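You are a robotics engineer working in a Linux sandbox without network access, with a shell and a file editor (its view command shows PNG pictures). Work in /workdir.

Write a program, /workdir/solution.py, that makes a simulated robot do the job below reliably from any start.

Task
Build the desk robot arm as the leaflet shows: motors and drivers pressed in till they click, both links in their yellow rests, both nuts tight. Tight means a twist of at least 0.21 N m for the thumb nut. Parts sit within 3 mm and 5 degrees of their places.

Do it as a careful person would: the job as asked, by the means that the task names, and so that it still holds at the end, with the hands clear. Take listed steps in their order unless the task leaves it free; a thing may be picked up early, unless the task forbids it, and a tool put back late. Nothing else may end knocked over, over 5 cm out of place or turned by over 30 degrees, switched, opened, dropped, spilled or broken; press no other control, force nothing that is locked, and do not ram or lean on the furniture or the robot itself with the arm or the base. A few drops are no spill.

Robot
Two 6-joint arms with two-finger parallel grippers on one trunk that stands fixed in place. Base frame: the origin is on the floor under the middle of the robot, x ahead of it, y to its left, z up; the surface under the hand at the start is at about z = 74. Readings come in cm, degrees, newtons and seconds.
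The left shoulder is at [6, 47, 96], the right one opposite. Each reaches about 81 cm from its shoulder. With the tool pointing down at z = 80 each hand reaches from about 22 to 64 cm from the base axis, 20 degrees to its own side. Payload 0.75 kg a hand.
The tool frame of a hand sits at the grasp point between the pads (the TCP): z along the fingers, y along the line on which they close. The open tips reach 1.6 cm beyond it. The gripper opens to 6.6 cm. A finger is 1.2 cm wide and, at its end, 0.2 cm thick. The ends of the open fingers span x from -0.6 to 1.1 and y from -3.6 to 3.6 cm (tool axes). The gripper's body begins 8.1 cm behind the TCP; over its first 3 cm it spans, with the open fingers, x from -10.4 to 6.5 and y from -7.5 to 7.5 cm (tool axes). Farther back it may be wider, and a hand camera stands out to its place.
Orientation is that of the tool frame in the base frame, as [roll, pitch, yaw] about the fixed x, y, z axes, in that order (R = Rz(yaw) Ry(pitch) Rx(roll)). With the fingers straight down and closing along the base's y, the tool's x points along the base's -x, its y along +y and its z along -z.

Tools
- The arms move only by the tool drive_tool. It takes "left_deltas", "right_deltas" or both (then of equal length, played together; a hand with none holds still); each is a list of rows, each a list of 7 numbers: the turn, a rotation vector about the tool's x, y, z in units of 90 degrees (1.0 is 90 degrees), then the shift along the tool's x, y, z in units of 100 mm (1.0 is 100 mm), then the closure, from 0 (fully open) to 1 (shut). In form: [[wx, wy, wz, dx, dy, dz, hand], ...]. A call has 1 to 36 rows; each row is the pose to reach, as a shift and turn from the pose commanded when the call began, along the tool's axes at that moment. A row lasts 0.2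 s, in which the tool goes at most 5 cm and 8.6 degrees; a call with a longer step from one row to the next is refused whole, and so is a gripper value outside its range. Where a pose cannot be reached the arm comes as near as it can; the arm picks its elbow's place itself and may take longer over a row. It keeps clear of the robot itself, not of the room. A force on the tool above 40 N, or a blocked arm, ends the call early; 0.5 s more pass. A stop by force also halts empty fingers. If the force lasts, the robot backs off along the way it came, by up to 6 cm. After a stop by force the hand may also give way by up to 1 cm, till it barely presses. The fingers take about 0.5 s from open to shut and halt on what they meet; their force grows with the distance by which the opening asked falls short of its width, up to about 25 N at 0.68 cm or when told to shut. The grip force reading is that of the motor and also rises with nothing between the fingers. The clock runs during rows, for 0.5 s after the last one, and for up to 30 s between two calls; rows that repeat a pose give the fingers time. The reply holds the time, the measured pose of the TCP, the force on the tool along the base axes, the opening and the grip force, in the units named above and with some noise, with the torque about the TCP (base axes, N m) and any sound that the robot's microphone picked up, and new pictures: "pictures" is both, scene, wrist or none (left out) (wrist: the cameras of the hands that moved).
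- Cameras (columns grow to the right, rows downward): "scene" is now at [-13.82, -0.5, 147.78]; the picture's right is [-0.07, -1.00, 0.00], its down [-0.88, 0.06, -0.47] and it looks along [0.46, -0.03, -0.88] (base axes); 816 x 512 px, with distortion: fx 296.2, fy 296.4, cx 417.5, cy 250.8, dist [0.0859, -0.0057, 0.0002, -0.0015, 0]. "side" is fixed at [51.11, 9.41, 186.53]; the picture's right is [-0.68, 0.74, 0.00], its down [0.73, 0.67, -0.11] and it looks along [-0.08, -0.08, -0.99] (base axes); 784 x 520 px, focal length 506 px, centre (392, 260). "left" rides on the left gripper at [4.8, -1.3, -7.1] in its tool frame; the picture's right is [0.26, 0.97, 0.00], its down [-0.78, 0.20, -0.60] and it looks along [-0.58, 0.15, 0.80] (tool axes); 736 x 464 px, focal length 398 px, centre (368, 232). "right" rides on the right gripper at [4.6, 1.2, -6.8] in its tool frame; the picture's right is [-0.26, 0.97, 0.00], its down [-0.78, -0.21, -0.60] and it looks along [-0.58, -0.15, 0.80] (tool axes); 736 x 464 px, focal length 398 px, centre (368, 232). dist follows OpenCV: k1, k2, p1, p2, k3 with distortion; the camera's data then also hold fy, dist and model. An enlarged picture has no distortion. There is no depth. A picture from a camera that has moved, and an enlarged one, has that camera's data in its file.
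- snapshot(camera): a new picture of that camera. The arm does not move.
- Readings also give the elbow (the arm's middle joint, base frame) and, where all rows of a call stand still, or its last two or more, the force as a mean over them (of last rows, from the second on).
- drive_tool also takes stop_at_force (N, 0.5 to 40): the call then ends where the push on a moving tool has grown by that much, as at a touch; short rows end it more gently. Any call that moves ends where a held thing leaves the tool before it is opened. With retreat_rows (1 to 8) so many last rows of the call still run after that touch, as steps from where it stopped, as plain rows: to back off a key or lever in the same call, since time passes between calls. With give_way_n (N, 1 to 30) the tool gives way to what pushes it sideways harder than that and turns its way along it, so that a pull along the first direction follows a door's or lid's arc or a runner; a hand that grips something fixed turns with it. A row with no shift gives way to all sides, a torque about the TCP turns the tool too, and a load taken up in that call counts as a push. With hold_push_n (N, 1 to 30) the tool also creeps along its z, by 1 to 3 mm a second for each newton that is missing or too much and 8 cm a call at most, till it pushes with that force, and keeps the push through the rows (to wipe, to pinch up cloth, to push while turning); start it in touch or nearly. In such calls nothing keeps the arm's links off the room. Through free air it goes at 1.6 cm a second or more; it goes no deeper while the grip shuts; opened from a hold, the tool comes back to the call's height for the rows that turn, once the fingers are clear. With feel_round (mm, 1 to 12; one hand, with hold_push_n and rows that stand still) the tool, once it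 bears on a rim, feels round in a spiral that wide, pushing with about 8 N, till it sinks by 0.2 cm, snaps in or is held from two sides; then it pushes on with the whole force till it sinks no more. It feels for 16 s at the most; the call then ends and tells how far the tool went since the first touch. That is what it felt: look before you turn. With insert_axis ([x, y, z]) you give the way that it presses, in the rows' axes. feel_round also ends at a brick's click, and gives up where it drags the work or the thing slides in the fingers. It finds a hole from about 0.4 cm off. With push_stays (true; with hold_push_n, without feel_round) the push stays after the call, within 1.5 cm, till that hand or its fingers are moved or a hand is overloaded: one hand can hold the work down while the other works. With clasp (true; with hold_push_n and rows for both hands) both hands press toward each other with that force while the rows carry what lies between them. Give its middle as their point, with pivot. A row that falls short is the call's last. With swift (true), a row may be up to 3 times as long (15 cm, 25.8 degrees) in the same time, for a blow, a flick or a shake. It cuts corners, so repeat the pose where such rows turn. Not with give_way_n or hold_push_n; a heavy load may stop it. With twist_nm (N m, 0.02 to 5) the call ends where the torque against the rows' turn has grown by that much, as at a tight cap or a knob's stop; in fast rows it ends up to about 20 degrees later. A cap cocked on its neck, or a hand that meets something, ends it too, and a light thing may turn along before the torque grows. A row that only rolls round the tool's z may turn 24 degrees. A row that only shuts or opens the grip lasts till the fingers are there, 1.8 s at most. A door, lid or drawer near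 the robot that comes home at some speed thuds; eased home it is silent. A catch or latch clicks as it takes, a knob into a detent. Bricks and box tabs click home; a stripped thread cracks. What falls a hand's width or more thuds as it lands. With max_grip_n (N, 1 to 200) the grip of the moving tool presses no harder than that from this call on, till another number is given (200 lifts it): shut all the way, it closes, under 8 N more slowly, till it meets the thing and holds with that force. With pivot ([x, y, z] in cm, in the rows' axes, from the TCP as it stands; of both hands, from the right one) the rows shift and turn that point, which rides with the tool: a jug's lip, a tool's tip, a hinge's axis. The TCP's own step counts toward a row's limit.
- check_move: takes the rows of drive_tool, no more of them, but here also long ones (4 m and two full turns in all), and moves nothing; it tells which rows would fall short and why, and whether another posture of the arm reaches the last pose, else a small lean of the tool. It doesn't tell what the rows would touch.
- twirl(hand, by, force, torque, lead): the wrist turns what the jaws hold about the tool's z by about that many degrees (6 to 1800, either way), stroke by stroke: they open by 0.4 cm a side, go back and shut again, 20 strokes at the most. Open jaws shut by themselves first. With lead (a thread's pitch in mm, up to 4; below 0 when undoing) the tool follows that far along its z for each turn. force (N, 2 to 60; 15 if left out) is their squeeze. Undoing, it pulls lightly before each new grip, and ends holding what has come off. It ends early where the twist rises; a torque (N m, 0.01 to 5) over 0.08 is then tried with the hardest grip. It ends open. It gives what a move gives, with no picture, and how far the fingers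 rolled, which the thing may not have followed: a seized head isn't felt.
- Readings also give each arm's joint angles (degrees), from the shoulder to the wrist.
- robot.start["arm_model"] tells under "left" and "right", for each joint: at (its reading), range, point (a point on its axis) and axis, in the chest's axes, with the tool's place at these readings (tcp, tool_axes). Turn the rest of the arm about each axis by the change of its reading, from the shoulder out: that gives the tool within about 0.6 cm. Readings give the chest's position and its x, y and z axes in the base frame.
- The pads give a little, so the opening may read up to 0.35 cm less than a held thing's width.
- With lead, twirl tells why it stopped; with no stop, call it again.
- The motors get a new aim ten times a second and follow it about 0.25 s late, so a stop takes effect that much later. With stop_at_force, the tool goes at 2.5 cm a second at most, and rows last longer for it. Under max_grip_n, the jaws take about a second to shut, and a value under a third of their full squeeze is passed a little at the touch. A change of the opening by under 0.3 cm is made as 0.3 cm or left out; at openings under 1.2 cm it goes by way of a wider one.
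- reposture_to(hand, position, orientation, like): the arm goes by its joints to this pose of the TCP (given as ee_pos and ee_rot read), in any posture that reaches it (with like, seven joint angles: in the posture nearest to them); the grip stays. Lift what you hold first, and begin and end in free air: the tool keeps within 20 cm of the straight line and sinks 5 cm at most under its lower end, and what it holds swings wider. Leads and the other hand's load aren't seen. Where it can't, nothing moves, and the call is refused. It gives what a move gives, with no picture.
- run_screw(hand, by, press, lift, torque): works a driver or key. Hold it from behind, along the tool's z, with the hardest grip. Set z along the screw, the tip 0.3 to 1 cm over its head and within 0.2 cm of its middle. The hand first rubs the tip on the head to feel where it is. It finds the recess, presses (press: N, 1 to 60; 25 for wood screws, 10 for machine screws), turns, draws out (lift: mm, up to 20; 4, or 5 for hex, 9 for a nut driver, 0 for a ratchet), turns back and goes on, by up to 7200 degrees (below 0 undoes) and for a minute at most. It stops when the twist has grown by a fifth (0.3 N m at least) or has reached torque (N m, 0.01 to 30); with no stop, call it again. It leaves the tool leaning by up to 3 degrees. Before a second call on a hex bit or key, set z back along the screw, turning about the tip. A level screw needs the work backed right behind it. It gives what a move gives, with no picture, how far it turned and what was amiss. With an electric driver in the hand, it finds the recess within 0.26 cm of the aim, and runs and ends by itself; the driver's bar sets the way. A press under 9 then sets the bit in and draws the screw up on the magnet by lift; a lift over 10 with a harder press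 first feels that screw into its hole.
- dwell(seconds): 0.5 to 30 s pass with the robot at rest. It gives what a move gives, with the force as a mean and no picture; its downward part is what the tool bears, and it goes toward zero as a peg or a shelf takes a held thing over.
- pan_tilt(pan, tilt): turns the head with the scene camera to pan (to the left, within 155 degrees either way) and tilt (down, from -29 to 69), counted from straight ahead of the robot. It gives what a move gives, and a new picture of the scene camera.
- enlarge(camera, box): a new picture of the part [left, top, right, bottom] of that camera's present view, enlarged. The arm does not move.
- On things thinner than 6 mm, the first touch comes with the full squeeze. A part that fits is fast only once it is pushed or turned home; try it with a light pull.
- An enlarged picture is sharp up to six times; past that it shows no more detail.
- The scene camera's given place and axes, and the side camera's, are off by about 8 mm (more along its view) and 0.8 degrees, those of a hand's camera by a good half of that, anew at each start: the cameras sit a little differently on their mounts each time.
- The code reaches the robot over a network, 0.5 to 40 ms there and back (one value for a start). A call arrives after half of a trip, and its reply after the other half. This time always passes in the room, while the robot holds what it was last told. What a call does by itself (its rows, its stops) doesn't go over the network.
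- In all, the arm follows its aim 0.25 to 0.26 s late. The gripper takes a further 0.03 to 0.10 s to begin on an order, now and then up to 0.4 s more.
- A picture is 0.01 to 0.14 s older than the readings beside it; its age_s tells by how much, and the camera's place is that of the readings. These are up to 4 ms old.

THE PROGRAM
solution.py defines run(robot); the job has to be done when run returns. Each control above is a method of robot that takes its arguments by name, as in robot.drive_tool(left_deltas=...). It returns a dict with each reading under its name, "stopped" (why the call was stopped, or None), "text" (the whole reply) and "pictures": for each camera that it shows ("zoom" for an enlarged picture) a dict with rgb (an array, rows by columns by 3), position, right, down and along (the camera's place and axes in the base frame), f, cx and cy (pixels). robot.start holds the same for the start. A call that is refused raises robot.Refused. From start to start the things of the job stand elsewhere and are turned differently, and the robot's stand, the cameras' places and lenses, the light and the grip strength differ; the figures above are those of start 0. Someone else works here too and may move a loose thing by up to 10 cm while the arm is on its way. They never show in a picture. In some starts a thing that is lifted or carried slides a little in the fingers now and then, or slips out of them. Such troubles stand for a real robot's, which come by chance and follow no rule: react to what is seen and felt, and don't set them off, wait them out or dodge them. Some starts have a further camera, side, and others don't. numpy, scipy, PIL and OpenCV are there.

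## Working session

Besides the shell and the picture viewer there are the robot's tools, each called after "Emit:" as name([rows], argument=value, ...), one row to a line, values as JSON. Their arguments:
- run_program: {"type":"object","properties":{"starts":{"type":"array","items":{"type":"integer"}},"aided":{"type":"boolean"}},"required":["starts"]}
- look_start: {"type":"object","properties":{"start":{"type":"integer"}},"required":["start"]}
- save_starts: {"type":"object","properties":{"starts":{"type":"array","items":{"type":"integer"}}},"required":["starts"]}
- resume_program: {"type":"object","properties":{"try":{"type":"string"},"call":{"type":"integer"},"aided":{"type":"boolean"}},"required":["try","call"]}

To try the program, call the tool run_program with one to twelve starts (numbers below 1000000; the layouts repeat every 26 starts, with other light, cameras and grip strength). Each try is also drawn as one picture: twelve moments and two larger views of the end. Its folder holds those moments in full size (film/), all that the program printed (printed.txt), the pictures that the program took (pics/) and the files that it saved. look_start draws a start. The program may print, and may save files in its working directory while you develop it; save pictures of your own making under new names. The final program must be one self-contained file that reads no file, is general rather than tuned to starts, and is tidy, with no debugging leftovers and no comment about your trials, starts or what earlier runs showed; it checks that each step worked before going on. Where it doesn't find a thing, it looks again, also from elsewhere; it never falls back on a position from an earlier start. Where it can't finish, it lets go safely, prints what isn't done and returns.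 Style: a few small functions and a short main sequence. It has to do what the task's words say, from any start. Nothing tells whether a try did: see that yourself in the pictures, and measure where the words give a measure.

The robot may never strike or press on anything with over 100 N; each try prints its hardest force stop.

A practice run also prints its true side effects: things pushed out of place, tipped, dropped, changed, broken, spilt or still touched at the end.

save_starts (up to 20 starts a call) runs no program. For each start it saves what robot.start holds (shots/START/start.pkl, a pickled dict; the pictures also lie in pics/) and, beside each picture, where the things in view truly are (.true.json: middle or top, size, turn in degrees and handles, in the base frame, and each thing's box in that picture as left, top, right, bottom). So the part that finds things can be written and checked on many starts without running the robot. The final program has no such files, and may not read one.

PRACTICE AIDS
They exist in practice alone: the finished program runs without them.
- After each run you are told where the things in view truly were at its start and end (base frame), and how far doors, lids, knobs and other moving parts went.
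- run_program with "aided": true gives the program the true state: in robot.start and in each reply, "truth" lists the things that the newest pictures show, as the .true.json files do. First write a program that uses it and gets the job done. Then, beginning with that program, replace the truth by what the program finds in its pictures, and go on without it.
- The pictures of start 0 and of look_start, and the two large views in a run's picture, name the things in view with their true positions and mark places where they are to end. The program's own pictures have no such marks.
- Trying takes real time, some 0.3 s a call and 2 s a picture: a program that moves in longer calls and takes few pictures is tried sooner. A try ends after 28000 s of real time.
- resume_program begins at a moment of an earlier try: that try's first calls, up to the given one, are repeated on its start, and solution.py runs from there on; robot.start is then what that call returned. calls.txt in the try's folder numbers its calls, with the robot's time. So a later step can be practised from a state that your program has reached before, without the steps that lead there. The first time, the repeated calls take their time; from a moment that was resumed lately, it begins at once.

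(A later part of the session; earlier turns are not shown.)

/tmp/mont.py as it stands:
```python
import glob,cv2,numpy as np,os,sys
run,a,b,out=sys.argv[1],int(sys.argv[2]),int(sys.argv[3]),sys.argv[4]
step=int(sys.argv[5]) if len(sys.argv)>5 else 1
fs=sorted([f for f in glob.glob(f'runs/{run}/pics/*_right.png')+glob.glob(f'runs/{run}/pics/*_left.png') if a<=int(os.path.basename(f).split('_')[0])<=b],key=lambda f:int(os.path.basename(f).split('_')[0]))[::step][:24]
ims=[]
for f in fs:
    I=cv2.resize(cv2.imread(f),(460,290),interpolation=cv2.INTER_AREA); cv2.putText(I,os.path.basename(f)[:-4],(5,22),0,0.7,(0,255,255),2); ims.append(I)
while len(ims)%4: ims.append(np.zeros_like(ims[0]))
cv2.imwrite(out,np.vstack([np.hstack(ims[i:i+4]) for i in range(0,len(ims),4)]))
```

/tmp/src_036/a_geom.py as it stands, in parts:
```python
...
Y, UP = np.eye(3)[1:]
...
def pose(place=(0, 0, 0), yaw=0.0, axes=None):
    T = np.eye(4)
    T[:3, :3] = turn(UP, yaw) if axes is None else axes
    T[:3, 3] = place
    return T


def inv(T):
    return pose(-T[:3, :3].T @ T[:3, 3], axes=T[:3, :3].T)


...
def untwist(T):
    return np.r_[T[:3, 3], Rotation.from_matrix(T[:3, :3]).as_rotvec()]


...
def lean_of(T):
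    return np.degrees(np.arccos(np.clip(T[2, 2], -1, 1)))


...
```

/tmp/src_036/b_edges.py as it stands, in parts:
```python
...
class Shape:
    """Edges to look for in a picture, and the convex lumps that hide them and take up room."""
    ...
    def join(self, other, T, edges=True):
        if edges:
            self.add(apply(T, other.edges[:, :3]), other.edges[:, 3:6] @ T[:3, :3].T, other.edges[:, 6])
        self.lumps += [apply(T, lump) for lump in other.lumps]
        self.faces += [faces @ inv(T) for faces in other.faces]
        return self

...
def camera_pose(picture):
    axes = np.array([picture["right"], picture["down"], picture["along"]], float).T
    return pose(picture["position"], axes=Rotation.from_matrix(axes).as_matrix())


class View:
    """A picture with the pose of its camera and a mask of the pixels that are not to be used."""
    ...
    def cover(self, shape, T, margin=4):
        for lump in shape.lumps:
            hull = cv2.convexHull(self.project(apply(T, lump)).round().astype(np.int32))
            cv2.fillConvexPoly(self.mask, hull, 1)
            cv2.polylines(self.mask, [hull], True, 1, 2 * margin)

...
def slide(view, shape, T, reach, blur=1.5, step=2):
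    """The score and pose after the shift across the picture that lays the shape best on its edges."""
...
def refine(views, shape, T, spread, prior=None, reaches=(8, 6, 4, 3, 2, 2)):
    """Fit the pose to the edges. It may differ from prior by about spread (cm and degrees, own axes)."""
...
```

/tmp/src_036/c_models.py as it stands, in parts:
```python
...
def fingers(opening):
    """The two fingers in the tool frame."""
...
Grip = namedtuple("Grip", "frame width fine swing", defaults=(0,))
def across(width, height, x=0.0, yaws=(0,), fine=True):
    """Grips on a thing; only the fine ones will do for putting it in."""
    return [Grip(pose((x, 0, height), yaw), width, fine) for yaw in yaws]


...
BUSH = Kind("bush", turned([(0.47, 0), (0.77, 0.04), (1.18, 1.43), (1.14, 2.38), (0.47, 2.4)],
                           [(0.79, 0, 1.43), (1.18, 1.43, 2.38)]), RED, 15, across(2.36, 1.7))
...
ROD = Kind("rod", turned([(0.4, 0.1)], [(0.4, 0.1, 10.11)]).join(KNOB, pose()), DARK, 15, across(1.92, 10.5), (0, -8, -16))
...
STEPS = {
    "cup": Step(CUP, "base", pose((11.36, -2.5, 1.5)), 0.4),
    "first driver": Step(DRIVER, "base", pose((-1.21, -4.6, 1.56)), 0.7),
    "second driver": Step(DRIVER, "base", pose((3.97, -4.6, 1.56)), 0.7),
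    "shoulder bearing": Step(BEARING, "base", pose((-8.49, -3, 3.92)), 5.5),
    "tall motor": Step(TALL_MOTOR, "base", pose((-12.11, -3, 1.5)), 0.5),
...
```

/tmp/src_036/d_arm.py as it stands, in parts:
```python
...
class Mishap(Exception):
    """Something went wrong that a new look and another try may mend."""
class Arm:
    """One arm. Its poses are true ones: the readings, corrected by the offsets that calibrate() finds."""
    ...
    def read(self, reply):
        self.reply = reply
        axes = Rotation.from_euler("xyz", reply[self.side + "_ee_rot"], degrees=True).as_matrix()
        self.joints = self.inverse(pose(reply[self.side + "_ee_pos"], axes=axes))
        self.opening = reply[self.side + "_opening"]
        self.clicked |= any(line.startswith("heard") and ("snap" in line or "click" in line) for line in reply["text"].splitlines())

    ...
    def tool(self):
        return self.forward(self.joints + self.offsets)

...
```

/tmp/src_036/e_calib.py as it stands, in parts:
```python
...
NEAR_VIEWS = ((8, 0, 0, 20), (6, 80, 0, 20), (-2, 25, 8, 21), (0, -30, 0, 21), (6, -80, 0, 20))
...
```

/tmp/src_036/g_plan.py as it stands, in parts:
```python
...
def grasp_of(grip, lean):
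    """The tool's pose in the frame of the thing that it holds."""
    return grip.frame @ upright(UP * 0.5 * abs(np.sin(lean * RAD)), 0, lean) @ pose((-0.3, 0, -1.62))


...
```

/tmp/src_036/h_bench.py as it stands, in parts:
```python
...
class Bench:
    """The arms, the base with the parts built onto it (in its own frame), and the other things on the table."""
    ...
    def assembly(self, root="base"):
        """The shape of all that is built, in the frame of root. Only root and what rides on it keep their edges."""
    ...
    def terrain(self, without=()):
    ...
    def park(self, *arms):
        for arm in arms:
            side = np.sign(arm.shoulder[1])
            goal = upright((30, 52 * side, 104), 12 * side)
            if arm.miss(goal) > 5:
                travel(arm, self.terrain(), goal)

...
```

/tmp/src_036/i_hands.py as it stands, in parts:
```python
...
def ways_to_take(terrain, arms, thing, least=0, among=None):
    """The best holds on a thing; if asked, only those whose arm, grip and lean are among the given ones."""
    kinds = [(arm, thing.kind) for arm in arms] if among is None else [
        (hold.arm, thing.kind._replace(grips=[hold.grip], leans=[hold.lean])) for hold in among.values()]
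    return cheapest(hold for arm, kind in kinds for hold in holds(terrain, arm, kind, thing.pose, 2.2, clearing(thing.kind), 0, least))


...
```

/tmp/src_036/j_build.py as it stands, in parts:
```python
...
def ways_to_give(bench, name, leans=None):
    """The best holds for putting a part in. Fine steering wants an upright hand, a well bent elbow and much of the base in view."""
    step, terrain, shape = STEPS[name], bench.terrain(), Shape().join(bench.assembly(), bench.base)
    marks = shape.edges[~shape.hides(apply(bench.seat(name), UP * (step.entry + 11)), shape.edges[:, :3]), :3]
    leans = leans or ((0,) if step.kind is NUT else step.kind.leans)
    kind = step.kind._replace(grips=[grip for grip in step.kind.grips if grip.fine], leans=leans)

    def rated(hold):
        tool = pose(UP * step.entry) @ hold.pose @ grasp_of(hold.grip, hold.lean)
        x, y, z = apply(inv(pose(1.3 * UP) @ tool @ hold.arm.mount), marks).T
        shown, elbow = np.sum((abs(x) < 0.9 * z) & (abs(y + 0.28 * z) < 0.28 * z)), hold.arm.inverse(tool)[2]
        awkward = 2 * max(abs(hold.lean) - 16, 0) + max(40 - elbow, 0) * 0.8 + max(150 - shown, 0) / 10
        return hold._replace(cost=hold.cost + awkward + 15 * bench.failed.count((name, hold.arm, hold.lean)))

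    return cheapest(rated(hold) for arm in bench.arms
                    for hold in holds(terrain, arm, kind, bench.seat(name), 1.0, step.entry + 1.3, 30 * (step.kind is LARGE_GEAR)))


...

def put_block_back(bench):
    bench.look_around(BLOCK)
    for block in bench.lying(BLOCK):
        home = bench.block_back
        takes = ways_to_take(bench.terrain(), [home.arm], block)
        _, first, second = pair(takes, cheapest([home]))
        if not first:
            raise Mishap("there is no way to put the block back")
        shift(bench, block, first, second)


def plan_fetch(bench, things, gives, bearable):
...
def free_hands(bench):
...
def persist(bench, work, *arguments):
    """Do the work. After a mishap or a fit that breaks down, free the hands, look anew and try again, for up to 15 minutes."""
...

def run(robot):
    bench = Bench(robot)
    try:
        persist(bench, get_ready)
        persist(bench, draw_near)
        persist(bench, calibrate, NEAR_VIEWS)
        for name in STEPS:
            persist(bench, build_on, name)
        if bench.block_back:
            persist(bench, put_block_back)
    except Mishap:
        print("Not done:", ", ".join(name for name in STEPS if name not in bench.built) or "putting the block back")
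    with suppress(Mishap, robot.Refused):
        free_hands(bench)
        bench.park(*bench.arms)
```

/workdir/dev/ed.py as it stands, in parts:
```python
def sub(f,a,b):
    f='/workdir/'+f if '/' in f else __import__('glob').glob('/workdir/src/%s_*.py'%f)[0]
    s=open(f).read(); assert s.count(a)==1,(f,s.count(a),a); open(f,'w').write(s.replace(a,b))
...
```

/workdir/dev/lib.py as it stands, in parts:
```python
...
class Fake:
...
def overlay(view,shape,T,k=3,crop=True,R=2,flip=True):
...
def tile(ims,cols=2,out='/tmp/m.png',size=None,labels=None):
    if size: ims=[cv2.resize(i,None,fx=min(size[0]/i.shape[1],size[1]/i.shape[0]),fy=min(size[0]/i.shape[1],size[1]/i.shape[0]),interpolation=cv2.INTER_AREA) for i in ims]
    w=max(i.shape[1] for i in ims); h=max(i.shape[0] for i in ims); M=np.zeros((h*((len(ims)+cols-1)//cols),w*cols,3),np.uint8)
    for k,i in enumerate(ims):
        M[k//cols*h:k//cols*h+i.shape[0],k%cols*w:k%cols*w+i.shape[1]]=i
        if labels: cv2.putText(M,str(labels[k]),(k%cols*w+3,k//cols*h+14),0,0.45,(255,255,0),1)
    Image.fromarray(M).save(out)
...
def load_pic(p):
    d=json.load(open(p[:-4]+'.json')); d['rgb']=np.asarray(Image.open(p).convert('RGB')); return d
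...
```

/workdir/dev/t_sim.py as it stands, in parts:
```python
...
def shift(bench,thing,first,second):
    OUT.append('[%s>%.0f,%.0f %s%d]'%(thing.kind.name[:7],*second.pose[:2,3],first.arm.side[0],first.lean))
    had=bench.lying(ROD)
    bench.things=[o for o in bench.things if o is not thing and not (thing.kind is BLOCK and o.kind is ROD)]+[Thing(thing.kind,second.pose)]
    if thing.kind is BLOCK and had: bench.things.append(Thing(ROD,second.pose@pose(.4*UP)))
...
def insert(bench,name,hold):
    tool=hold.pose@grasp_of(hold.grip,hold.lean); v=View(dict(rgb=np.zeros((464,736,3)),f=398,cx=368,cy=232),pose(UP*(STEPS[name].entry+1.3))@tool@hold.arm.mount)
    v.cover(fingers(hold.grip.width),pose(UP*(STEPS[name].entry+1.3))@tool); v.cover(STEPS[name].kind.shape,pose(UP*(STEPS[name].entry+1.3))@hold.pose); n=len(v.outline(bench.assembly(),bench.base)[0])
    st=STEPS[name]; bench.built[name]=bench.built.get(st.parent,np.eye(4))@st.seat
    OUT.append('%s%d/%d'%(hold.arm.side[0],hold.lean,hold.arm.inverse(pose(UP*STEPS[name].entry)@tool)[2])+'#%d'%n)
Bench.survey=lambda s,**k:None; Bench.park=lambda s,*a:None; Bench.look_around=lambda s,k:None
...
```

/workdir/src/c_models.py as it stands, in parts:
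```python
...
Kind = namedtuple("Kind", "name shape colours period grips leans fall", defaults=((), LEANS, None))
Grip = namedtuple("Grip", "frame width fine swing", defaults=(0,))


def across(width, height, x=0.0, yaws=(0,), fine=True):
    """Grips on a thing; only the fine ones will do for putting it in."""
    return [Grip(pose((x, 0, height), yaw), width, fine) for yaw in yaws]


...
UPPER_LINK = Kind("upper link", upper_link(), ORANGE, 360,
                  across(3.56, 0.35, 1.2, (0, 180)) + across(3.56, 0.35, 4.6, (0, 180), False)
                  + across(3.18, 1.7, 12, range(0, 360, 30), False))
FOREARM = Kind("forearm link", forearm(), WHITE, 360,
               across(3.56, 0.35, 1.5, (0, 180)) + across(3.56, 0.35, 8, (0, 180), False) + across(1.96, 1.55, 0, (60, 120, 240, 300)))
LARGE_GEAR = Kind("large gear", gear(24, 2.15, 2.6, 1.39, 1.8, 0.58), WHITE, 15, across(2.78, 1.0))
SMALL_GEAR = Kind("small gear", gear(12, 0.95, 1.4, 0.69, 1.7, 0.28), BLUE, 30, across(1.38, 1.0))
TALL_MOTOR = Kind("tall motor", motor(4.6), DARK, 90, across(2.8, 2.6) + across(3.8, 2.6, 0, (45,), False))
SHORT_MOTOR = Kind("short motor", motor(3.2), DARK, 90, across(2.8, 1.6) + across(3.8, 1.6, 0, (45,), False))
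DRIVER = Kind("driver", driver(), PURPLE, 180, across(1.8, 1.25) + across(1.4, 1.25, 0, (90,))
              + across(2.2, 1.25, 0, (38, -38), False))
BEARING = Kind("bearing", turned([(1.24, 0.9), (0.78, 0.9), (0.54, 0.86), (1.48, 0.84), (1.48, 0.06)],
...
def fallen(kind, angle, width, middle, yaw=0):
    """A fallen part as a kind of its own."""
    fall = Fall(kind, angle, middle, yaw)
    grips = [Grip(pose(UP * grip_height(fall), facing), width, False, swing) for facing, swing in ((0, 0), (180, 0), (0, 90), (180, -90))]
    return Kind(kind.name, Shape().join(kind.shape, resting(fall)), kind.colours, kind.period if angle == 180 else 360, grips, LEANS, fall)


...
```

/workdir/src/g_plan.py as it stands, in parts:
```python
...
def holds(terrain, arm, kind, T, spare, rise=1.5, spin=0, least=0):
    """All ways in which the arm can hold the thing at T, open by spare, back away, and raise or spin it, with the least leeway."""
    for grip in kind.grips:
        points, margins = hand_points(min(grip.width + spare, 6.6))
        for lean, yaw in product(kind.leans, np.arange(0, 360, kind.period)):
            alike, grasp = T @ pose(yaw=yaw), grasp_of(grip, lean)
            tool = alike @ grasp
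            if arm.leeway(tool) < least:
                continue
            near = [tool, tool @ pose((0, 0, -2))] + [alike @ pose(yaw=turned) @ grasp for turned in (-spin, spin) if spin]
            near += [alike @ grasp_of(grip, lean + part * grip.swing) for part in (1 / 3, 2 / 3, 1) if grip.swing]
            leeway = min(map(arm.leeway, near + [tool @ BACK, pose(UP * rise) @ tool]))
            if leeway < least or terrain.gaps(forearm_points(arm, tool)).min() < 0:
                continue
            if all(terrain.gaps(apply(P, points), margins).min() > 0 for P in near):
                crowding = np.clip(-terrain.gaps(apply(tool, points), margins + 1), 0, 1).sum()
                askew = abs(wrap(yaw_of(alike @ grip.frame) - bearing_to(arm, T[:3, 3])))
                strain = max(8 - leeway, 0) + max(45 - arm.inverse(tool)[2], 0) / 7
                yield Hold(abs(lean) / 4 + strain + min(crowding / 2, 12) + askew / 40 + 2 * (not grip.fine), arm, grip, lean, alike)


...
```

```bash
cd /workdir; for f in runs/035_*/log.txt runs/032_*/log.txt runs/034_*/log.txt; do echo "$f: $(grep -c 'HOP bush' $f) hops; $(grep 'HOP bush' $f | tail -1 | cut -d' ' -f6-); $(grep -B1 'HOP bush' $f | grep part | tail -1 | cut -d' ' -f5-)"; done; grep -h 'PROBE bush' runs/035_*/log.txt runs/034_*/log.txt runs/032_*/log.txt | cut -c1-170
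```

```text
runs/035_start130/log.txt: 1 hops; bush right 0 (0, 0) 81.07; part forearm link 0.85 157 [ 0.02 -0.02 -0.   -0.   -0.02  0.21]
runs/035_start131/log.txt: 1 hops; bush right 8 (0, 0) 35.74; part forearm link 0.70 50 [-0.04 -0.01 -0.   -0.    0.02 -0.03]
runs/035_start132/log.txt: 0 hops; ; 
runs/035_start133/log.txt: 2 hops; bush left -24 (0, 0) 30.83; part forearm link 0.70 39 [ 0.01 -0.   -0.    0.    0.01  0.02]
runs/035_start134/log.txt: 2 hops; bush right 8 (0, 0) 34.45; part forearm link 0.86 47 [-0.05 -0.01 -0.   -0.01  0.    0.04]
runs/035_start138/log.txt: 2 hops; bush right 0 (0, 0) 81.41; part forearm link 0.67 243 [-0.01 -0.01 -0.03 -0.02 -0.01  0.21]
runs/035_start142/log.txt: 3 hops; bush left 8 (1, 0) 39.73; part forearm link 0.81 93 [-0.01  0.01  0.   -0.03  0.   -0.05]
runs/035_start150/log.txt: 2 hops; bush right 8 (0, 0) 37.78; part forearm link 0.89 55 [-0.06 -0.   -0.01 -0.    0.02 -0.01]
runs/035_start151/log.txt: 0 hops; ; 
runs/035_start152/log.txt: 0 hops; ; 
runs/035_start154/log.txt: 26 hops; bush left -24 (-1, 1) 37.23; part forearm link 0.60 53 [ 0.01  0.    0.   -0.   -0.   -0.01]
runs/035_start155/log.txt: 2 hops; bush right 0 (0, 0) 81.71; part forearm link 0.71 155 [-0.01 -0.01 -0.01 -0.01 -0.02 -0.03]
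runs/032_start13/log.txt: 7 hops; bush left -24 (0, 0) 37.36; part forearm link 0.36 18 [-0.   -0.   -0.    0.    0.    0.04]
runs/032_start15/log.txt: 1 hops; bush left 22 (0, 0) 27.81; part forearm link 0.74 46 [ 0.    0.   -0.   -0.01  0.    0.  ]
runs/032_start16/log.txt: 11 hops; bush right 0 (-1, -1) 83.45; part forearm link 0.83 104 [-0.01 -0.02  0.   -0.    0.    0.06]
runs/032_start17/log.txt: 2 hops; bush right 16 (0, 0) 97.91; part forearm link 0.94 142 [-0.   -0.06 -0.03 -0.02 -0.03  0.41]
runs/032_start19/log.txt: 1 hops; bush right 0 (0, 0) 82.64; part forearm link 0.63 155 [-0.02  0.   -0.01 -0.   -0.03 -0.16]
runs/032_start22/log.txt: 0 hops; ; 
runs/034_start48/log.txt: 2 hops; bush right 8 (0, 0) 45.74; part forearm link 0.64 33 [ 0.   -0.   -0.   -0.    0.01  0.  ]
runs/034_start49/log.txt: 1 hops; bush left 8 (0, 0) 37.98; part forearm link 0.69 137 [-0.   -0.   -0.   -0.03  0.01  0.  ]
1137 1484   PROBE bush left kin [ 0.19 -0.17  1.52] seen [ 0.07 -0.17  1.49] tilt 1.70 ahead [-0.23  0.01]
1149 1567   PROBE bush right kin [0.11 0.07 1.36] seen [0.17 0.12 1.36] tilt 0.36 ahead [0.68 0.15]
1265 1695   PROBE bush right kin [0.05 0.04 1.5 ] seen [0.02 0.06 1.55] tilt 0.39 ahead [0.43 0.41]
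1348 1800   PROBE bush left kin [ 0.2  -0.23  1.44] seen [ 0.2  -0.18  1.43] tilt 0.38 ahead [ 0.57 -0.42]
1361 1811   PROBE bush left kin [ 0.05 -0.07  1.42] seen [ 0.09 -0.05  1.41] tilt 0.42 ahead [ 0.57 -0.42]
1369 1820   PROBE bush right kin [0.03 0.03 1.38] seen [0.05 0.09 1.38] tilt 0.26 ahead [0.68 0.14]
1118 1454   PROBE bush left kin [ 0.08 -0.16  1.79] seen [ 0.11 -0.04  1.77] tilt 0.46 ahead [-0.2  -0.01]
1131 1465   PROBE bush left kin [ 0.17 -0.3   1.6 ] seen [ 0.27 -0.35  1.86] tilt 0.81 ahead [-0.17 -0.04]
1150 1487   PROBE bush left kin [ 0.08 -0.2   0.36] seen [ 0.09 -0.03  0.42] tilt 0.97 ahead [-0.21 -0.02]
1169 1509   PROBE bush left kin [ 0.03 -0.17  0.42] seen [ 0.06 -0.04  0.42] tilt 0.58 ahead [-0.21 -0.01]
1187 1530   PROBE bush left kin [ 0.19 -0.11  0.58] seen [ 0.07 -0.04  0.64] tilt 0.82 ahead [-0.21 -0.01]
1206 1552   PROBE bush left kin [ 0.14 -0.16  0.37] seen [ 0.06 -0.05  0.4 ] tilt 0.66 ahead [-0.2  -0.01]
1216 1560   PROBE bush left kin [ 0.04 -0.13  1.87] seen [ 0.04 -0.14  1.86] tilt 0.44 ahead [-0.21 -0.  ]
1231 1572   PROBE bush left kin [-0.1  -0.01  1.85] seen [-0.14 -0.02  1.85] tilt 0.25 ahead [-0.21  0.01]
1246 1584   PROBE bush left kin [ 0.21 -0.14  1.84] seen [ 0.22 -0.18  1.86] tilt 0.87 ahead [-0.2  -0.01]
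1258 1594   PROBE bush left kin [ 0.02 -0.22  1.89] seen [-0.01 -0.22  1.85] tilt 0.04 ahead [-0.19 -0.01]
1270 1604   PROBE bush left kin [ 0.24 -0.13  1.83] seen [ 0.24 -0.07  1.83] tilt 0.77 ahead [-0.2  -0.01]
1288 1625   PROBE bush left kin [0.02 0.1  0.66] seen [0.07 0.08 0.66] tilt 0.54 ahead [-0.2  -0.01]
1306 1640   PROBE bush left kin [ 0.17 -0.18  1.85] seen [ 0.14 -0.14  1.85] tilt 0.42 ahead [-0.2   0.01]
1358 1711   PROBE bush left kin [ 0.08 -0.09  1.76] seen [ 0.11 -0.01  1.8 ] tilt 0.54 ahead [-0.21 -0.01]
1377 1733   PROBE bush left kin [-0.01 -0.11  0.42] seen [ 0.08 -0.03  0.45] tilt 1.05 ahead [-0.21 -0.02]
1389 1744   PROBE bush left kin [-0.08 -0.01  1.86] seen [-0.17 -0.12  1.87] tilt 0.22 ahead [-0.21  0.  ]
1401 1754   PROBE bush left kin [ 0.19 -0.29  1.81] seen [ 0.17 -0.27  1.83] tilt 0.87 ahead [-0.21 -0.02]
1416 1766   PROBE bush left kin [ 0.05 -0.23  1.84] seen [ 0.03 -0.25  1.83] tilt 0.23 ahead [-0.21  0.  ]
1434 1788   PROBE bush left kin [ 0.07 -0.15  0.41] seen [ 0.07 -0.06  0.42] tilt 0.92 ahead [-0.2  -0.01]
1445 1797   PROBE bush left kin [ 0.09 -0.3   1.84] seen [ 0.01 -0.39  1.87] tilt 1.19 ahead [-0.18 -0.04]
1457 1808   PROBE bush left kin [-0.03 -0.21  1.86] seen [-0.08 -0.27  1.86] tilt 0.36 ahead [-0.19 -0.01]
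1466 1815   PROBE bush left kin [ 0.3  -0.17  1.86] seen [ 0.32 -0.24  1.87] tilt 1.96 ahead [-0.2  -0.01]
1482 1828   PROBE bush left kin [-0.07 -0.21  1.83] seen [-0.16 -0.38  1.85] tilt 1.01 ahead [-0.18  0.01]
1498 1841   PROBE bush left kin [0.13 0.03 1.78] seen [0.14 0.01 1.79] tilt 0.40 ahead [-0.2 -0. ]
1519 1864   PROBE bush left kin [-0.02  0.02  0.38] seen [ 0.05 -0.01  0.43] tilt 0.68 ahead [-0.19 -0.01]
1533 1875   PROBE bush left kin [ 0.17 -0.29  1.82] seen [ 0.14 -0.35  1.84] tilt 1.54 ahead [-0.19 -0.  ]
1272 1607   PROBE bush right kin [-0.01  0.04  1.49] seen [-0.01  0.02  1.62] tilt 1.25 ahead [0.52 0.3 ]
1122 1524   PROBE bush left kin [ 0.13 -0.15  1.53] seen [ 0.13 -0.2   1.49] tilt 0.95 ahead [-0.19  0.13]
1137 1536   PROBE bush left kin [ 0.01 -0.05  1.5 ] seen [-0.02 -0.03  1.49] tilt 0.18 ahead [-0.19  0.12]
1150 1547   PROBE bush left kin [-0.03 -0.01  1.54] seen [ 0.08 -0.47  1.76] tilt 10.73 ahead [-0.19  0.13]
1164 1559   PROBE bush left kin [ 0.21 -0.25  1.62] seen [ 0.17 -0.18  1.56] tilt 1.47 ahead [-0.18  0.11]
1177 1570   PROBE bush left kin [ 0.08 -0.27  1.61] seen [ 0.04 -0.29  1.53] tilt 0.65 ahead [-0.18  0.09]
1190 1581   PROBE bush left kin [0.1  0.01 1.56] seen [ 0.08 -0.    1.56] tilt 0.53 ahead [-0.17  0.09]
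1341 1642   PROBE bush right kin [0.02 0.05 1.44] seen [0.01 0.06 1.46] tilt 0.05 ahead [0.52 0.29]
1352 1652   PROBE bush right kin [0.16 0.19 1.47] seen [0.14 0.18 1.47] tilt 0.41 ahead [0.52 0.29]
1365 1662   PROBE bush right kin [-0.04  0.08  1.46] seen [-0.03  0.08  1.46] tilt 0.66 ahead [0.52 0.29]
1377 1672   PROBE bush right kin [0.08 0.08 1.47] seen [0.06 0.07 1.46] tilt 0.68 ahead [0.53 0.3 ]
1390 1683   PROBE bush right kin [-0.01  0.14  1.49] seen [0.01 0.1  1.47] tilt 0.53 ahead [0.52 0.29]
1400 1692   PROBE bush right kin [ 0.05 -0.1   1.47] seen [ 0.04 -0.05  1.44] tilt 0.47 ahead [0.51 0.29]
1411 1701   PROBE bush right kin [0.09 0.05 1.46] seen [0.08 0.08 1.46] tilt 0.10 ahead [0.52 0.3 ]
1424 1711   PROBE bush right kin [0.17 0.16 1.45] seen [0.17 0.18 1.45] tilt 0.20 ahead [0.52 0.29]
1437 1722   PROBE bush right kin [-0.14 -0.04  1.46] seen [-0.14 -0.05  1.43] tilt 1.65 ahead [0.51 0.3 ]
1449 1733   PROBE bush right kin [0.06 0.16 1.45] seen [0.06 0.16 1.45] tilt 0.17 ahead [0.54 0.32]
1062 1378   PROBE bush right kin [0.12 0.15 1.43] seen [0.12 0.14 1.44] tilt 0.88 ahead [0.66 0.44]
```

```bash
cd /workdir; cat > dev/t_bush.py <<'EOF'
exec(open('/workdir/dev/lib.py').read())
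run='036_start267'
files=sorted(glob.glob(f'runs/{run}/pics/*_right.png'),key=lambda f:int(os.path.basename(f).split('_')[0]))
num=lambda f:int(os.path.basename(f).split('_')[0])
B=Bench.__new__(Bench); B.built={}
for n,s in STEPS.items():
    if n=='bush': break
    B.built[n]=B.built.get(s.parent,np.eye(4))@s.seat
shape=B.assembly(); fore=B.assembly('forearm link')
# mount from the first picture
p0=load_pic(files[0]); F=Fake(267%26); A=Arm.__new__(Arm); Arm.find_mount0=Arm.find_mount; Arm.find_mount=lambda s,p:np.eye(4); A=Arm(F,'right')
nominal=inv(A.tool)@camera_pose(F.start['pictures']['right'])
p0=dict(p0); T=A.tool@nominal; p0.update(position=T[:3,3],right=T[:3,0],down=T[:3,1],along=T[:3,2]); mount=A.find_mount0(p0)
print('mount',untwist(inv(nominal)@mount)*[1,1,1,57,57,57])
base=pose((36.7,-1.5,74),-91); corr=None; ims=[];labels=[]
for f in files:
    if not 1500<num(f)<2240: continue
    p=load_pic(f); C=camera_pose(p)
    if C[2,3]<92 or np.linalg.norm(C[:2,3]-[32,-14])>7: continue
    v=View(p,C); tool=C@inv(mount); v.cover(fingers(2.3),tool)
    grip=BUSH.grips[0]; best=None
    for lean in (0,8,-8,16,-16,22):
        g=tool@inv(grasp_of(grip,lean)); fit=refine([v],BUSH.shape,slide(v,BUSH.shape,g,20)[1],(0.3,0.05,0.2,0.7,10,2),g,(6,4,3,2,2))
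        if best is None or fit.share>best.share: best=fit
    v0=View(p,C); v.cover(BUSH.shape,best.pose)
    if corr is None:
        starts=[slide(v,shape,pose(UP*l)@base@pose(yaw=y),72,2.5,3) for y in (-8,-4,0,4,8) for l in (-1,0,1)]
        starts=[T for _,T in sorted(starts,key=lambda x:-x[0])[:6]]
    else: starts=[corr,slide(v,shape,corr,30)[1]]
    fit=max((refine([v],shape,T,(3,3,3,6,6,6),reaches=(14,10,8,6,4,3,2,2)) for T in starts),key=lambda f:f.share)
    corr=fit.pose
    N=fit.pose@B.built['forearm link']
    ff=refine([v],fore,N,(0.2,0.2,0.1,1,1,2),reaches=(8,5,3,2,2))
    hole=ff.pose@STEPS['bush'].seat; rel=inv(fit.pose[:3,:3].T.T and np.eye(4)) if 0 else None
    d=best.pose[:3,3]-hole[:3,3]; d=base[:3,:3]@fit.pose[:3,:3].T@d
    print(num(f),'base %.2f/%d'%(fit.share,fit.count),untwist(inv(base)@fit.pose)*[1,1,1,57,57,57],'fore %.2f/%d'%(ff.share,ff.count),untwist(inv(N)@ff.pose)*[1,1,1,57,57,57],'bush %.2f'%best.share,d,'tilt %.1f'%lean_of(inv(hole)@best.pose))
    if num(f) in (1507,1693,1885,2031) or num(f)>2195:
        S=Shape().join(fore,ff.pose); ims.append(overlay(v,S,np.eye(4),k=2,crop=False)[300:,300:1200]); v0.cover(fingers(2.3),tool); ims.append(overlay(v0,BUSH.shape,best.pose,k=4,crop=40)); labels+=[num(f)]*2
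tile(ims[:12],4,size=(480,400),labels=labels)
EOF
OMP_NUM_THREADS=1 timeout 200 python3 dev/t_bush.py
```

```text
mount [ 0.02  0.11 -0.52  0.14 -0.14 -0.04]
1507 base 0.78/397 [-0.07 -0.26 -0.52  1.55 -0.19  2.83] fore 0.71/139 [ 0.04  0.    0.01 -0.11 -0.67 -0.22] bush 0.69 [0.1  0.08 2.47] tilt 0.7
1518 base 0.74/409 [-0.07 -0.22 -0.51  1.62 -0.19  2.87] fore 0.74/140 [ 0.03  0.02  0.   -0.13 -0.62 -0.33] bush 0.71 [0.08 0.15 2.72] tilt 0.3
1528 base 0.79/391 [-0.08 -0.28 -0.52  1.58 -0.18  2.86] fore 0.71/136 [ 0.04  0.02 -0.01  0.06 -0.67 -0.32] bush 0.74 [-0.08 -0.09  2.55] tilt 0.4
1539 base 0.78/391 [-0.07 -0.26 -0.52  1.62 -0.21  2.83] fore 0.76/137 [ 0.02  0.03 -0.01  0.04 -0.45 -0.28] bush 0.74 [-0.09 -0.06  2.41] tilt 0.6
1550 base 0.79/396 [-0.07 -0.23 -0.48  1.57 -0.22  2.87] fore 0.74/137 [ 0.03  0.03 -0.02  0.23 -0.52 -0.3 ] bush 0.77 [-0.13 -0.03  2.5 ] tilt 0.8
1561 base 0.79/399 [-0.08 -0.25 -0.52  1.58 -0.2   2.94] fore 0.75/133 [ 0.03  0.    0.   -0.11 -0.53 -0.26] bush 0.73 [-0.06 -0.11  2.48] tilt 0.5
1571 base 0.78/406 [-0.05 -0.26 -0.51  1.57 -0.24  2.98] fore 0.76/129 [ 0.02  0.02  0.   -0.04 -0.48 -0.31] bush 0.73 [0.2  0.01 2.51] tilt 0.2
1581 base 0.78/403 [-0.08 -0.24 -0.5   1.6  -0.19  2.99] fore 0.73/133 [ 0.03 -0.01  0.01 -0.31 -0.46 -0.2 ] bush 0.72 [ 0.03 -0.    2.47] tilt 0.4
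1593 base 0.80/398 [-0.04 -0.26 -0.49  1.56 -0.25  2.99] fore 0.75/129 [ 0.03  0.01  0.01 -0.01 -0.42 -0.24] bush 0.71 [ 0.09 -0.08  2.54] tilt 0.5
1607 base 0.81/407 [-0.06 -0.24 -0.52  1.55 -0.25  3.  ] fore 0.75/137 [ 0.03  0.01 -0.01 -0.08 -0.54 -0.26] bush 0.75 [-0.06 -0.    2.75] tilt 0.2
1618 base 0.81/395 [-0.07 -0.26 -0.5   1.54 -0.23  3.04] fore 0.76/131 [ 0.03  0.01 -0.   -0.13 -0.51 -0.23] bush 0.78 [ 0.01 -0.12  2.4 ] tilt 0.4
1628 base 0.81/418 [-0.07 -0.25 -0.5   1.53 -0.26  3.01] fore 0.74/135 [ 0.03  0.01 -0.   -0.09 -0.54 -0.25] bush 0.77 [0.04 0.08 2.72] tilt 0.3
1639 base 0.82/405 [-0.07 -0.26 -0.47  1.48 -0.23  3.02] fore 0.73/135 [ 0.03  0.    0.   -0.07 -0.43 -0.19] bush 0.73 [-0.09 -0.04  2.5 ] tilt 0.4
1683 base 0.80/510 [-0.13 -0.22 -0.49  1.75 -0.41  3.14] fore 0.89/115 [ 0.03 -0.01  0.02 -0.31 -0.36 -0.12] bush 0.83 [ 0.18 -0.01  2.67] tilt 0.2
1693 base 0.81/513 [-0.11 -0.21 -0.5   1.74 -0.45  3.13] fore 0.87/115 [ 0.03 -0.02  0.02 -0.33 -0.36 -0.11] bush 0.81 [0.13 0.01 2.7 ] tilt 0.3
1703 base 0.83/499 [-0.15 -0.26 -0.5   1.7  -0.4   3.13] fore 0.83/118 [ 0.02 -0.01  0.01 -0.28 -0.28 -0.09] bush 0.81 [ 0.01 -0.14  2.54] tilt 0.3
1714 base 0.82/534 [-0.11 -0.2  -0.5   1.69 -0.45  3.09] fore 0.85/135 [ 0.02 -0.01  0.01 -0.16 -0.37 -0.16] bush 0.83 [0.05 0.15 2.62] tilt 0.5
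1728 base 0.81/522 [-0.1  -0.24 -0.49  1.67 -0.43  3.12] fore 0.84/132 [ 0.02 -0.01  0.01 -0.25 -0.3  -0.11] bush 0.80 [-0.04  0.02  2.53] tilt 1.0
1740 base 0.81/517 [-0.12 -0.22 -0.5   1.72 -0.47  3.14] fore 0.86/120 [ 0.02 -0.02  0.02 -0.37 -0.21 -0.07] bush 0.82 [-0.   -0.08  2.55] tilt 1.3
1753 base 0.83/543 [-0.15 -0.23 -0.49  1.72 -0.5   3.15] fore 0.87/134 [ 0.02 -0.01  0.01 -0.18 -0.29 -0.11] bush 0.81 [-0.01  0.01  2.6 ] tilt 0.8
1763 base 0.83/509 [-0.1  -0.23 -0.52  1.7  -0.52  3.14] fore 0.86/108 [ 0.03 -0.02  0.01 -0.26 -0.34 -0.05] bush 0.81 [ 0.08 -0.17  2.53] tilt 0.3
1774 base 0.82/548 [-0.14 -0.21 -0.52  1.67 -0.5   3.13] fore 0.84/134 [ 0.02 -0.01  0.01 -0.19 -0.26 -0.08] bush 0.81 [0.   0.08 2.63] tilt 0.3
1786 base 0.83/558 [-0.13 -0.21 -0.49  1.71 -0.51  3.16] fore 0.84/134 [ 0.02 -0.01  0.   -0.2  -0.36 -0.11] bush 0.83 [-0.07 -0.03  2.77] tilt 3.3
1798 base 0.83/535 [-0.13 -0.2  -0.52  1.79 -0.57  3.17] fore 0.88/110 [ 0.03 -0.01  0.   -0.16 -0.34 -0.07] bush 0.85 [0.15 0.01 2.6 ] tilt 0.2
1808 base 0.83/552 [-0.17 -0.23 -0.49  1.76 -0.53  3.17] fore 0.86/113 [ 0.02 -0.01  0.01 -0.21 -0.27 -0.07] bush 0.85 [-0.12 -0.17  2.58] tilt 0.9
1820 base 0.82/541 [-0.16 -0.22 -0.52  1.77 -0.57  3.18] fore 0.87/105 [ 0.03 -0.    0.01 -0.19 -0.33 -0.11] bush 0.85 [ 0.04 -0.14  2.6 ] tilt 0.3
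1864 base 0.81/303 [-0.01 -0.3  -0.45  1.13 -0.14  2.9 ] fore 0.70/125 [ 0.01  0.01  0.01  0.06 -0.53 -0.17] bush 0.72 [0.12 0.05 2.75] tilt 2.4
1875 base 0.84/316 [-0.01 -0.29 -0.48  1.13 -0.2   2.88] fore 0.69/128 [ 0.02  0.01 -0.    0.09 -0.51 -0.14] bush 0.71 [0.15 0.06 2.52] tilt 0.5
1885 base 0.85/301 [-0.01 -0.31 -0.49  1.15 -0.14  2.9 ] fore 0.68/124 [ 0.01  0.01  0.01  0.11 -0.54 -0.21] bush 0.71 [ 0.01 -0.04  2.46] tilt 0.6
1895 base 0.84/313 [-0.01 -0.3  -0.49  1.15 -0.19  2.93] fore 0.70/126 [ 0.02 -0.01  0.01 -0.15 -0.5  -0.1 ] bush 0.71 [0.08 0.02 2.86] tilt 3.5
1906 base 0.83/307 [ 0.01 -0.31 -0.46  1.14 -0.19  2.9 ] fore 0.69/124 [ 0.01  0.01  0.02  0.07 -0.47 -0.17] bush 0.71 [0.26 0.08 2.52] tilt 3.1
1916 base 0.82/292 [-0.03 -0.3  -0.47  1.16 -0.13  2.93] fore 0.70/120 [ 0.01  0.    0.01  0.02 -0.44 -0.13] bush 0.69 [ 0.14 -0.01  2.41] tilt 3.0
1928 base 0.83/291 [-0.01 -0.31 -0.47  1.1  -0.18  2.93] fore 0.68/122 [ 0.02  0.01  0.01  0.16 -0.44 -0.14] bush 0.67 [ 0.08 -0.06  2.48] tilt 2.7
1939 base 0.82/310 [-0.01 -0.3  -0.47  1.09 -0.18  2.97] fore 0.69/129 [ 0.02  0.01 -0.01  0.04 -0.49 -0.13] bush 0.67 [0.17 0.14 2.5 ] tilt 2.9
1949 base 0.80/280 [ 0.   -0.33 -0.45  1.11 -0.13  2.98] fore 0.65/123 [ 0.01  0.01 -0.01  0.13 -0.53 -0.16] bush 0.73 [-0.21 -0.22  2.46] tilt 0.5
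1960 base 0.80/294 [ 0.02 -0.31 -0.47  1.15 -0.16  2.93] fore 0.64/126 [ 0.01  0.    0.02  0.06 -0.4  -0.13] bush 0.67 [0.07 0.01 2.49] tilt 2.7
1970 base 0.85/300 [ 0.   -0.33 -0.46  1.07 -0.16  2.99] fore 0.76/120 [ 0.01  0.01  0.01  0.13 -0.47 -0.14] bush 0.72 [ 0.14 -0.14  2.43] tilt 0.3
1981 base 0.83/289 [-0.   -0.32 -0.48  1.1  -0.15  2.97] fore 0.68/125 [ 0.02  0.02 -0.01  0.3  -0.57 -0.16] bush 0.70 [ 0.04 -0.09  2.53] tilt 2.9
1991 base 0.81/273 [ 0.02 -0.34 -0.44  0.98 -0.11  2.94] fore 0.72/123 [ 0.01  0.    0.02  0.09 -0.47 -0.07] bush 0.69 [0.18 0.07 2.35] tilt 0.6
2031 base 0.75/179 [ 0.03 -0.37 -0.43  0.83  0.03  2.67] fore 0.63/108 [ 0.    0.02 -0.02  0.31 -0.22 -0.12] bush 0.67 [0.05 0.02 2.84] tilt 2.8
2041 base 0.76/180 [ 0.04 -0.36 -0.43  0.84  0.03  2.64] fore 0.65/109 [ 0.    0.02 -0.01  0.2  -0.25 -0.13] bush 0.65 [-0.02  0.01  2.53] tilt 1.2
2052 base 0.74/143 [ 0.04 -0.38 -0.39  0.7   0.08  2.59] fore 0.67/90 [-0.    0.    0.   -0.13 -0.09 -0.05] bush 0.79 [-0.18 -0.26  2.33] tilt 5.2
2062 base 0.79/200 [ 0.01 -0.35 -0.43  0.85  0.02  2.71] fore 0.63/112 [ 0.    0.01 -0.01  0.41 -0.4  -0.09] bush 0.69 [ 0.01 -0.02  2.72] tilt 3.2
2072 base 0.76/170 [ 0.03 -0.37 -0.41  0.75  0.05  2.62] fore 0.66/104 [-0.    0.01 -0.   -0.2   0.02 -0.08] bush 0.74 [ 0.03 -0.03  2.63] tilt 5.4
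2083 base 0.77/229 [-0.01 -0.34 -0.45  0.9   0.    2.76] fore 0.66/116 [ 0.01  0.01 -0.02  0.37 -0.53 -0.1 ] bush 0.71 [-0.11 -0.09  2.48] tilt 3.6
2094 base 0.78/213 [ 0.04 -0.35 -0.43  0.93  0.01  2.86] fore 0.67/108 [ 0.    0.01  0.02  0.15 -0.45 -0.12] bush 0.67 [-0.12 -0.24  2.26] tilt 3.7
2105 base 0.77/218 [ 0.01 -0.36 -0.43  0.88 -0.02  2.8 ] fore 0.60/113 [ 0.   -0.    0.01  0.15 -0.37 -0.05] bush 0.71 [-0.12 -0.09  2.33] tilt 3.9
2114 base 0.78/231 [ 0.01 -0.34 -0.44  0.91 -0.04  2.81] fore 0.62/116 [ 0.   -0.01  0.01  0.04 -0.45 -0.01] bush 0.67 [-0.11 -0.06  2.54] tilt 3.6
2125 base 0.80/214 [ 0.03 -0.37 -0.42  0.93 -0.09  2.84] fore 0.65/110 [ 0.01  0.01  0.01  0.18 -0.36 -0.11] bush 0.67 [-0.04 -0.16  2.31] tilt 4.6
2136 base 0.80/302 [-0.01 -0.32 -0.46  1.06 -0.14  2.96] fore 0.64/129 [ 0.01 -0.    0.01 -0.03 -0.49 -0.12] bush 0.77 [0.03 0.12 2.7 ] tilt 2.9
2148 base 0.78/226 [-0.   -0.37 -0.45  0.99 -0.04  2.93] fore 0.67/113 [ 0.01 -0.01  0.   -0.17 -0.49 -0.01] bush 0.72 [-0.06 -0.17  2.27] tilt 0.8
2160 base 0.76/234 [ 0.02 -0.35 -0.46  0.86  0.01  2.76] fore 0.60/119 [-0.   -0.    0.   -0.21 -0.13 -0.04] bush 0.65 [-0.04  0.05  2.42] tilt 0.9
2200 base 0.88/481 [-0.19 -0.18 -0.47  1.73 -0.65  3.22] fore 0.90/112 [ 0.03 -0.02  0.02 -0.16 -0.25  0.03] bush 0.86 [0.18 0.13 2.73] tilt 0.6
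2211 base 0.85/505 [-0.16 -0.2  -0.49  1.71 -0.62  3.22] fore 0.92/109 [ 0.04 -0.02  0.01 -0.14 -0.36 -0.  ] bush 0.86 [ 0.08 -0.01  2.71] tilt 0.3
2221 base 0.85/539 [-0.15 -0.21 -0.49  1.75 -0.61  3.21] fore 0.88/118 [ 0.03 -0.02  0.01 -0.18 -0.27  0.01] bush 0.85 [-0.12 -0.15  2.78] tilt 0.3
2232 base 0.86/526 [-0.15 -0.2  -0.49  1.73 -0.63  3.21] fore 0.88/116 [ 0.03 -0.01  0.01 -0.16 -0.27 -0.01] bush 0.86 [-0.01 -0.01  2.6 ] tilt 0.2
```

```bash
cd /workdir; cat > /tmp/e3.py <<'EOF'
exec(open('/workdir/dev/ed.py').read())
sub('c', 'Grip = namedtuple("Grip", "frame width fine swing", defaults=(0,))', 'Grip = namedtuple("Grip", "frame width risk swing", defaults=(0,))')
sub('c', '''def across(width, height, x=0.0, yaws=(0,), fine=True):
    """Grips on a thing; only the fine ones will do for putting it in."""
    return [Grip(pose((x, 0, height), yaw), width, fine) for yaw in yaws]''', '''def across(width, height, x=0.0, yaws=(0,), risk=0):
    """Grips on a thing. One with a risk costs that much more, and will do for moving the thing but not for putting it in."""
    return [Grip(pose((x, 0, height), yaw), width, risk) for yaw in yaws]''')
sub('c', 'across(3.56, 0.35, 4.6, (0, 180), False)', 'across(3.56, 0.35, 4.6, (0, 180), 2)')
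sub('c', 'range(0, 360, 30), False))', 'range(0, 360, 30), 2))')
sub('c', '''across(3.56, 0.35, 1.5, (0, 180)) + across(3.56, 0.35, 8, (0, 180), False) + across(1.96, 1.55, 0, (60, 120, 240, 300)))''',
 '''across(3.56, 0.35, 1.5, (0, 180)) + across(3.56, 0.35, 8, (0, 180), 2)
               + across(1.96, 1.55, 0, (60, 120, 240, 300), 25))''')
sub('c', 'across(3.8, 2.6, 0, (45,), False)', 'across(3.8, 2.6, 0, (45,), 2)')
sub('c', 'across(3.8, 1.6, 0, (45,), False)', 'across(3.8, 1.6, 0, (45,), 2)')
sub('c', '(38, -38), False))', '(38, -38), 2))')
sub('c', 'facing), width, False, swing)', 'facing), width, 2, swing)')
sub('g', '2 * (not grip.fine)', 'grip.risk')
sub('j', 'if grip.fine]', 'if not grip.risk]')
sub('j', 'ways_to_take(bench.terrain(), [home.arm], block)', 'ways_to_take(bench.terrain(without=[ROD]), [home.arm], block)')
sub('j', '''            raise Mishap("there is no way to put the block back")
        shift(bench, block, first, second)
''', '''            raise Mishap("there is no way to put the block back")
        shift(bench, block, first, second)
        bench.block_back = None
''')
s=open('/workdir/src/j_build.py').read()
s=s[:s.index('def run(robot):')]+'''def run(robot):
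    bench = Bench(robot)
    with suppress(Mishap):
        persist(bench, get_ready)
        persist(bench, draw_near)
        persist(bench, calibrate, NEAR_VIEWS)
        for name in STEPS:
            persist(bench, build_on, name)
    if bench.block_back:
        with suppress(Mishap):
            persist(bench, put_block_back)
    with suppress(Mishap, robot.Refused):
        free_hands(bench)
        bench.park(*bench.arms)
    undone = [name for name in STEPS if name not in bench.built] + ["putting the block back"] * bool(bench.block_back)
    if undone:
        print("Not done:", ", ".join(undone))
'''
open('/workdir/src/j_build.py','w').write(s)
sub('j', '''def put_block_back(bench):
''', '''def put_block_back(bench):
    free_hands(bench)
''')
EOF
python3 /tmp/e3.py; grep -n 'fine' src/* | grep -v refine
python3 - <<'EOF'
s=open('/workdir/dev/t_sim.py').read()
s=s.replace("first.arm.side[0],first.lean))","first.arm.side[0],first.lean)+('HEX' if first.grip.risk>9 else ''))")
s=s.replace("OUT.append('%s%d/%d'%(","OUT.append(('FORE:' if name=='forearm link' else '')+'%s%d/%d'%(")
open('/workdir/dev/t_sim.py','w').write(s)
EOF
ls runs/*/layout.pkl | sed -E 's/.*start([0-9]+).*/\1/' | sort -un | tr '\n' ' '
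(OMP_NUM_THREADS=1 timeout 560 python3 dev/t_sim.py 154 132 150 48 49 5 133 134 142 152 151 130 131 > /tmp/sim_a.txt 2>&1 &) ; (OMP_NUM_THREADS=1 timeout 560 python3 dev/t_sim.py 138 155 6 7 9 10 11 13 14 15 16 17 18 19  > /tmp/sim_b.txt 2>&1 &); python3 /tmp/mont.py 036_start267 520 760 /tmp/m4.png
```

```text
src/f_find.py:16:        cv2.warpAffine(piece["rgb"], np.c_[scale * np.eye(2), shift], (2100, 900), rgb, cv2.INTER_CUBIC, cv2.BORDER_TRANSPARENT)
0 1 2 3 4 5 6 7 8 9 10 11 12 13 14 15 16 17 18 19 20 22 24 48 49 130 131 132 133 134 138 142 150 151 152 154 155 
```

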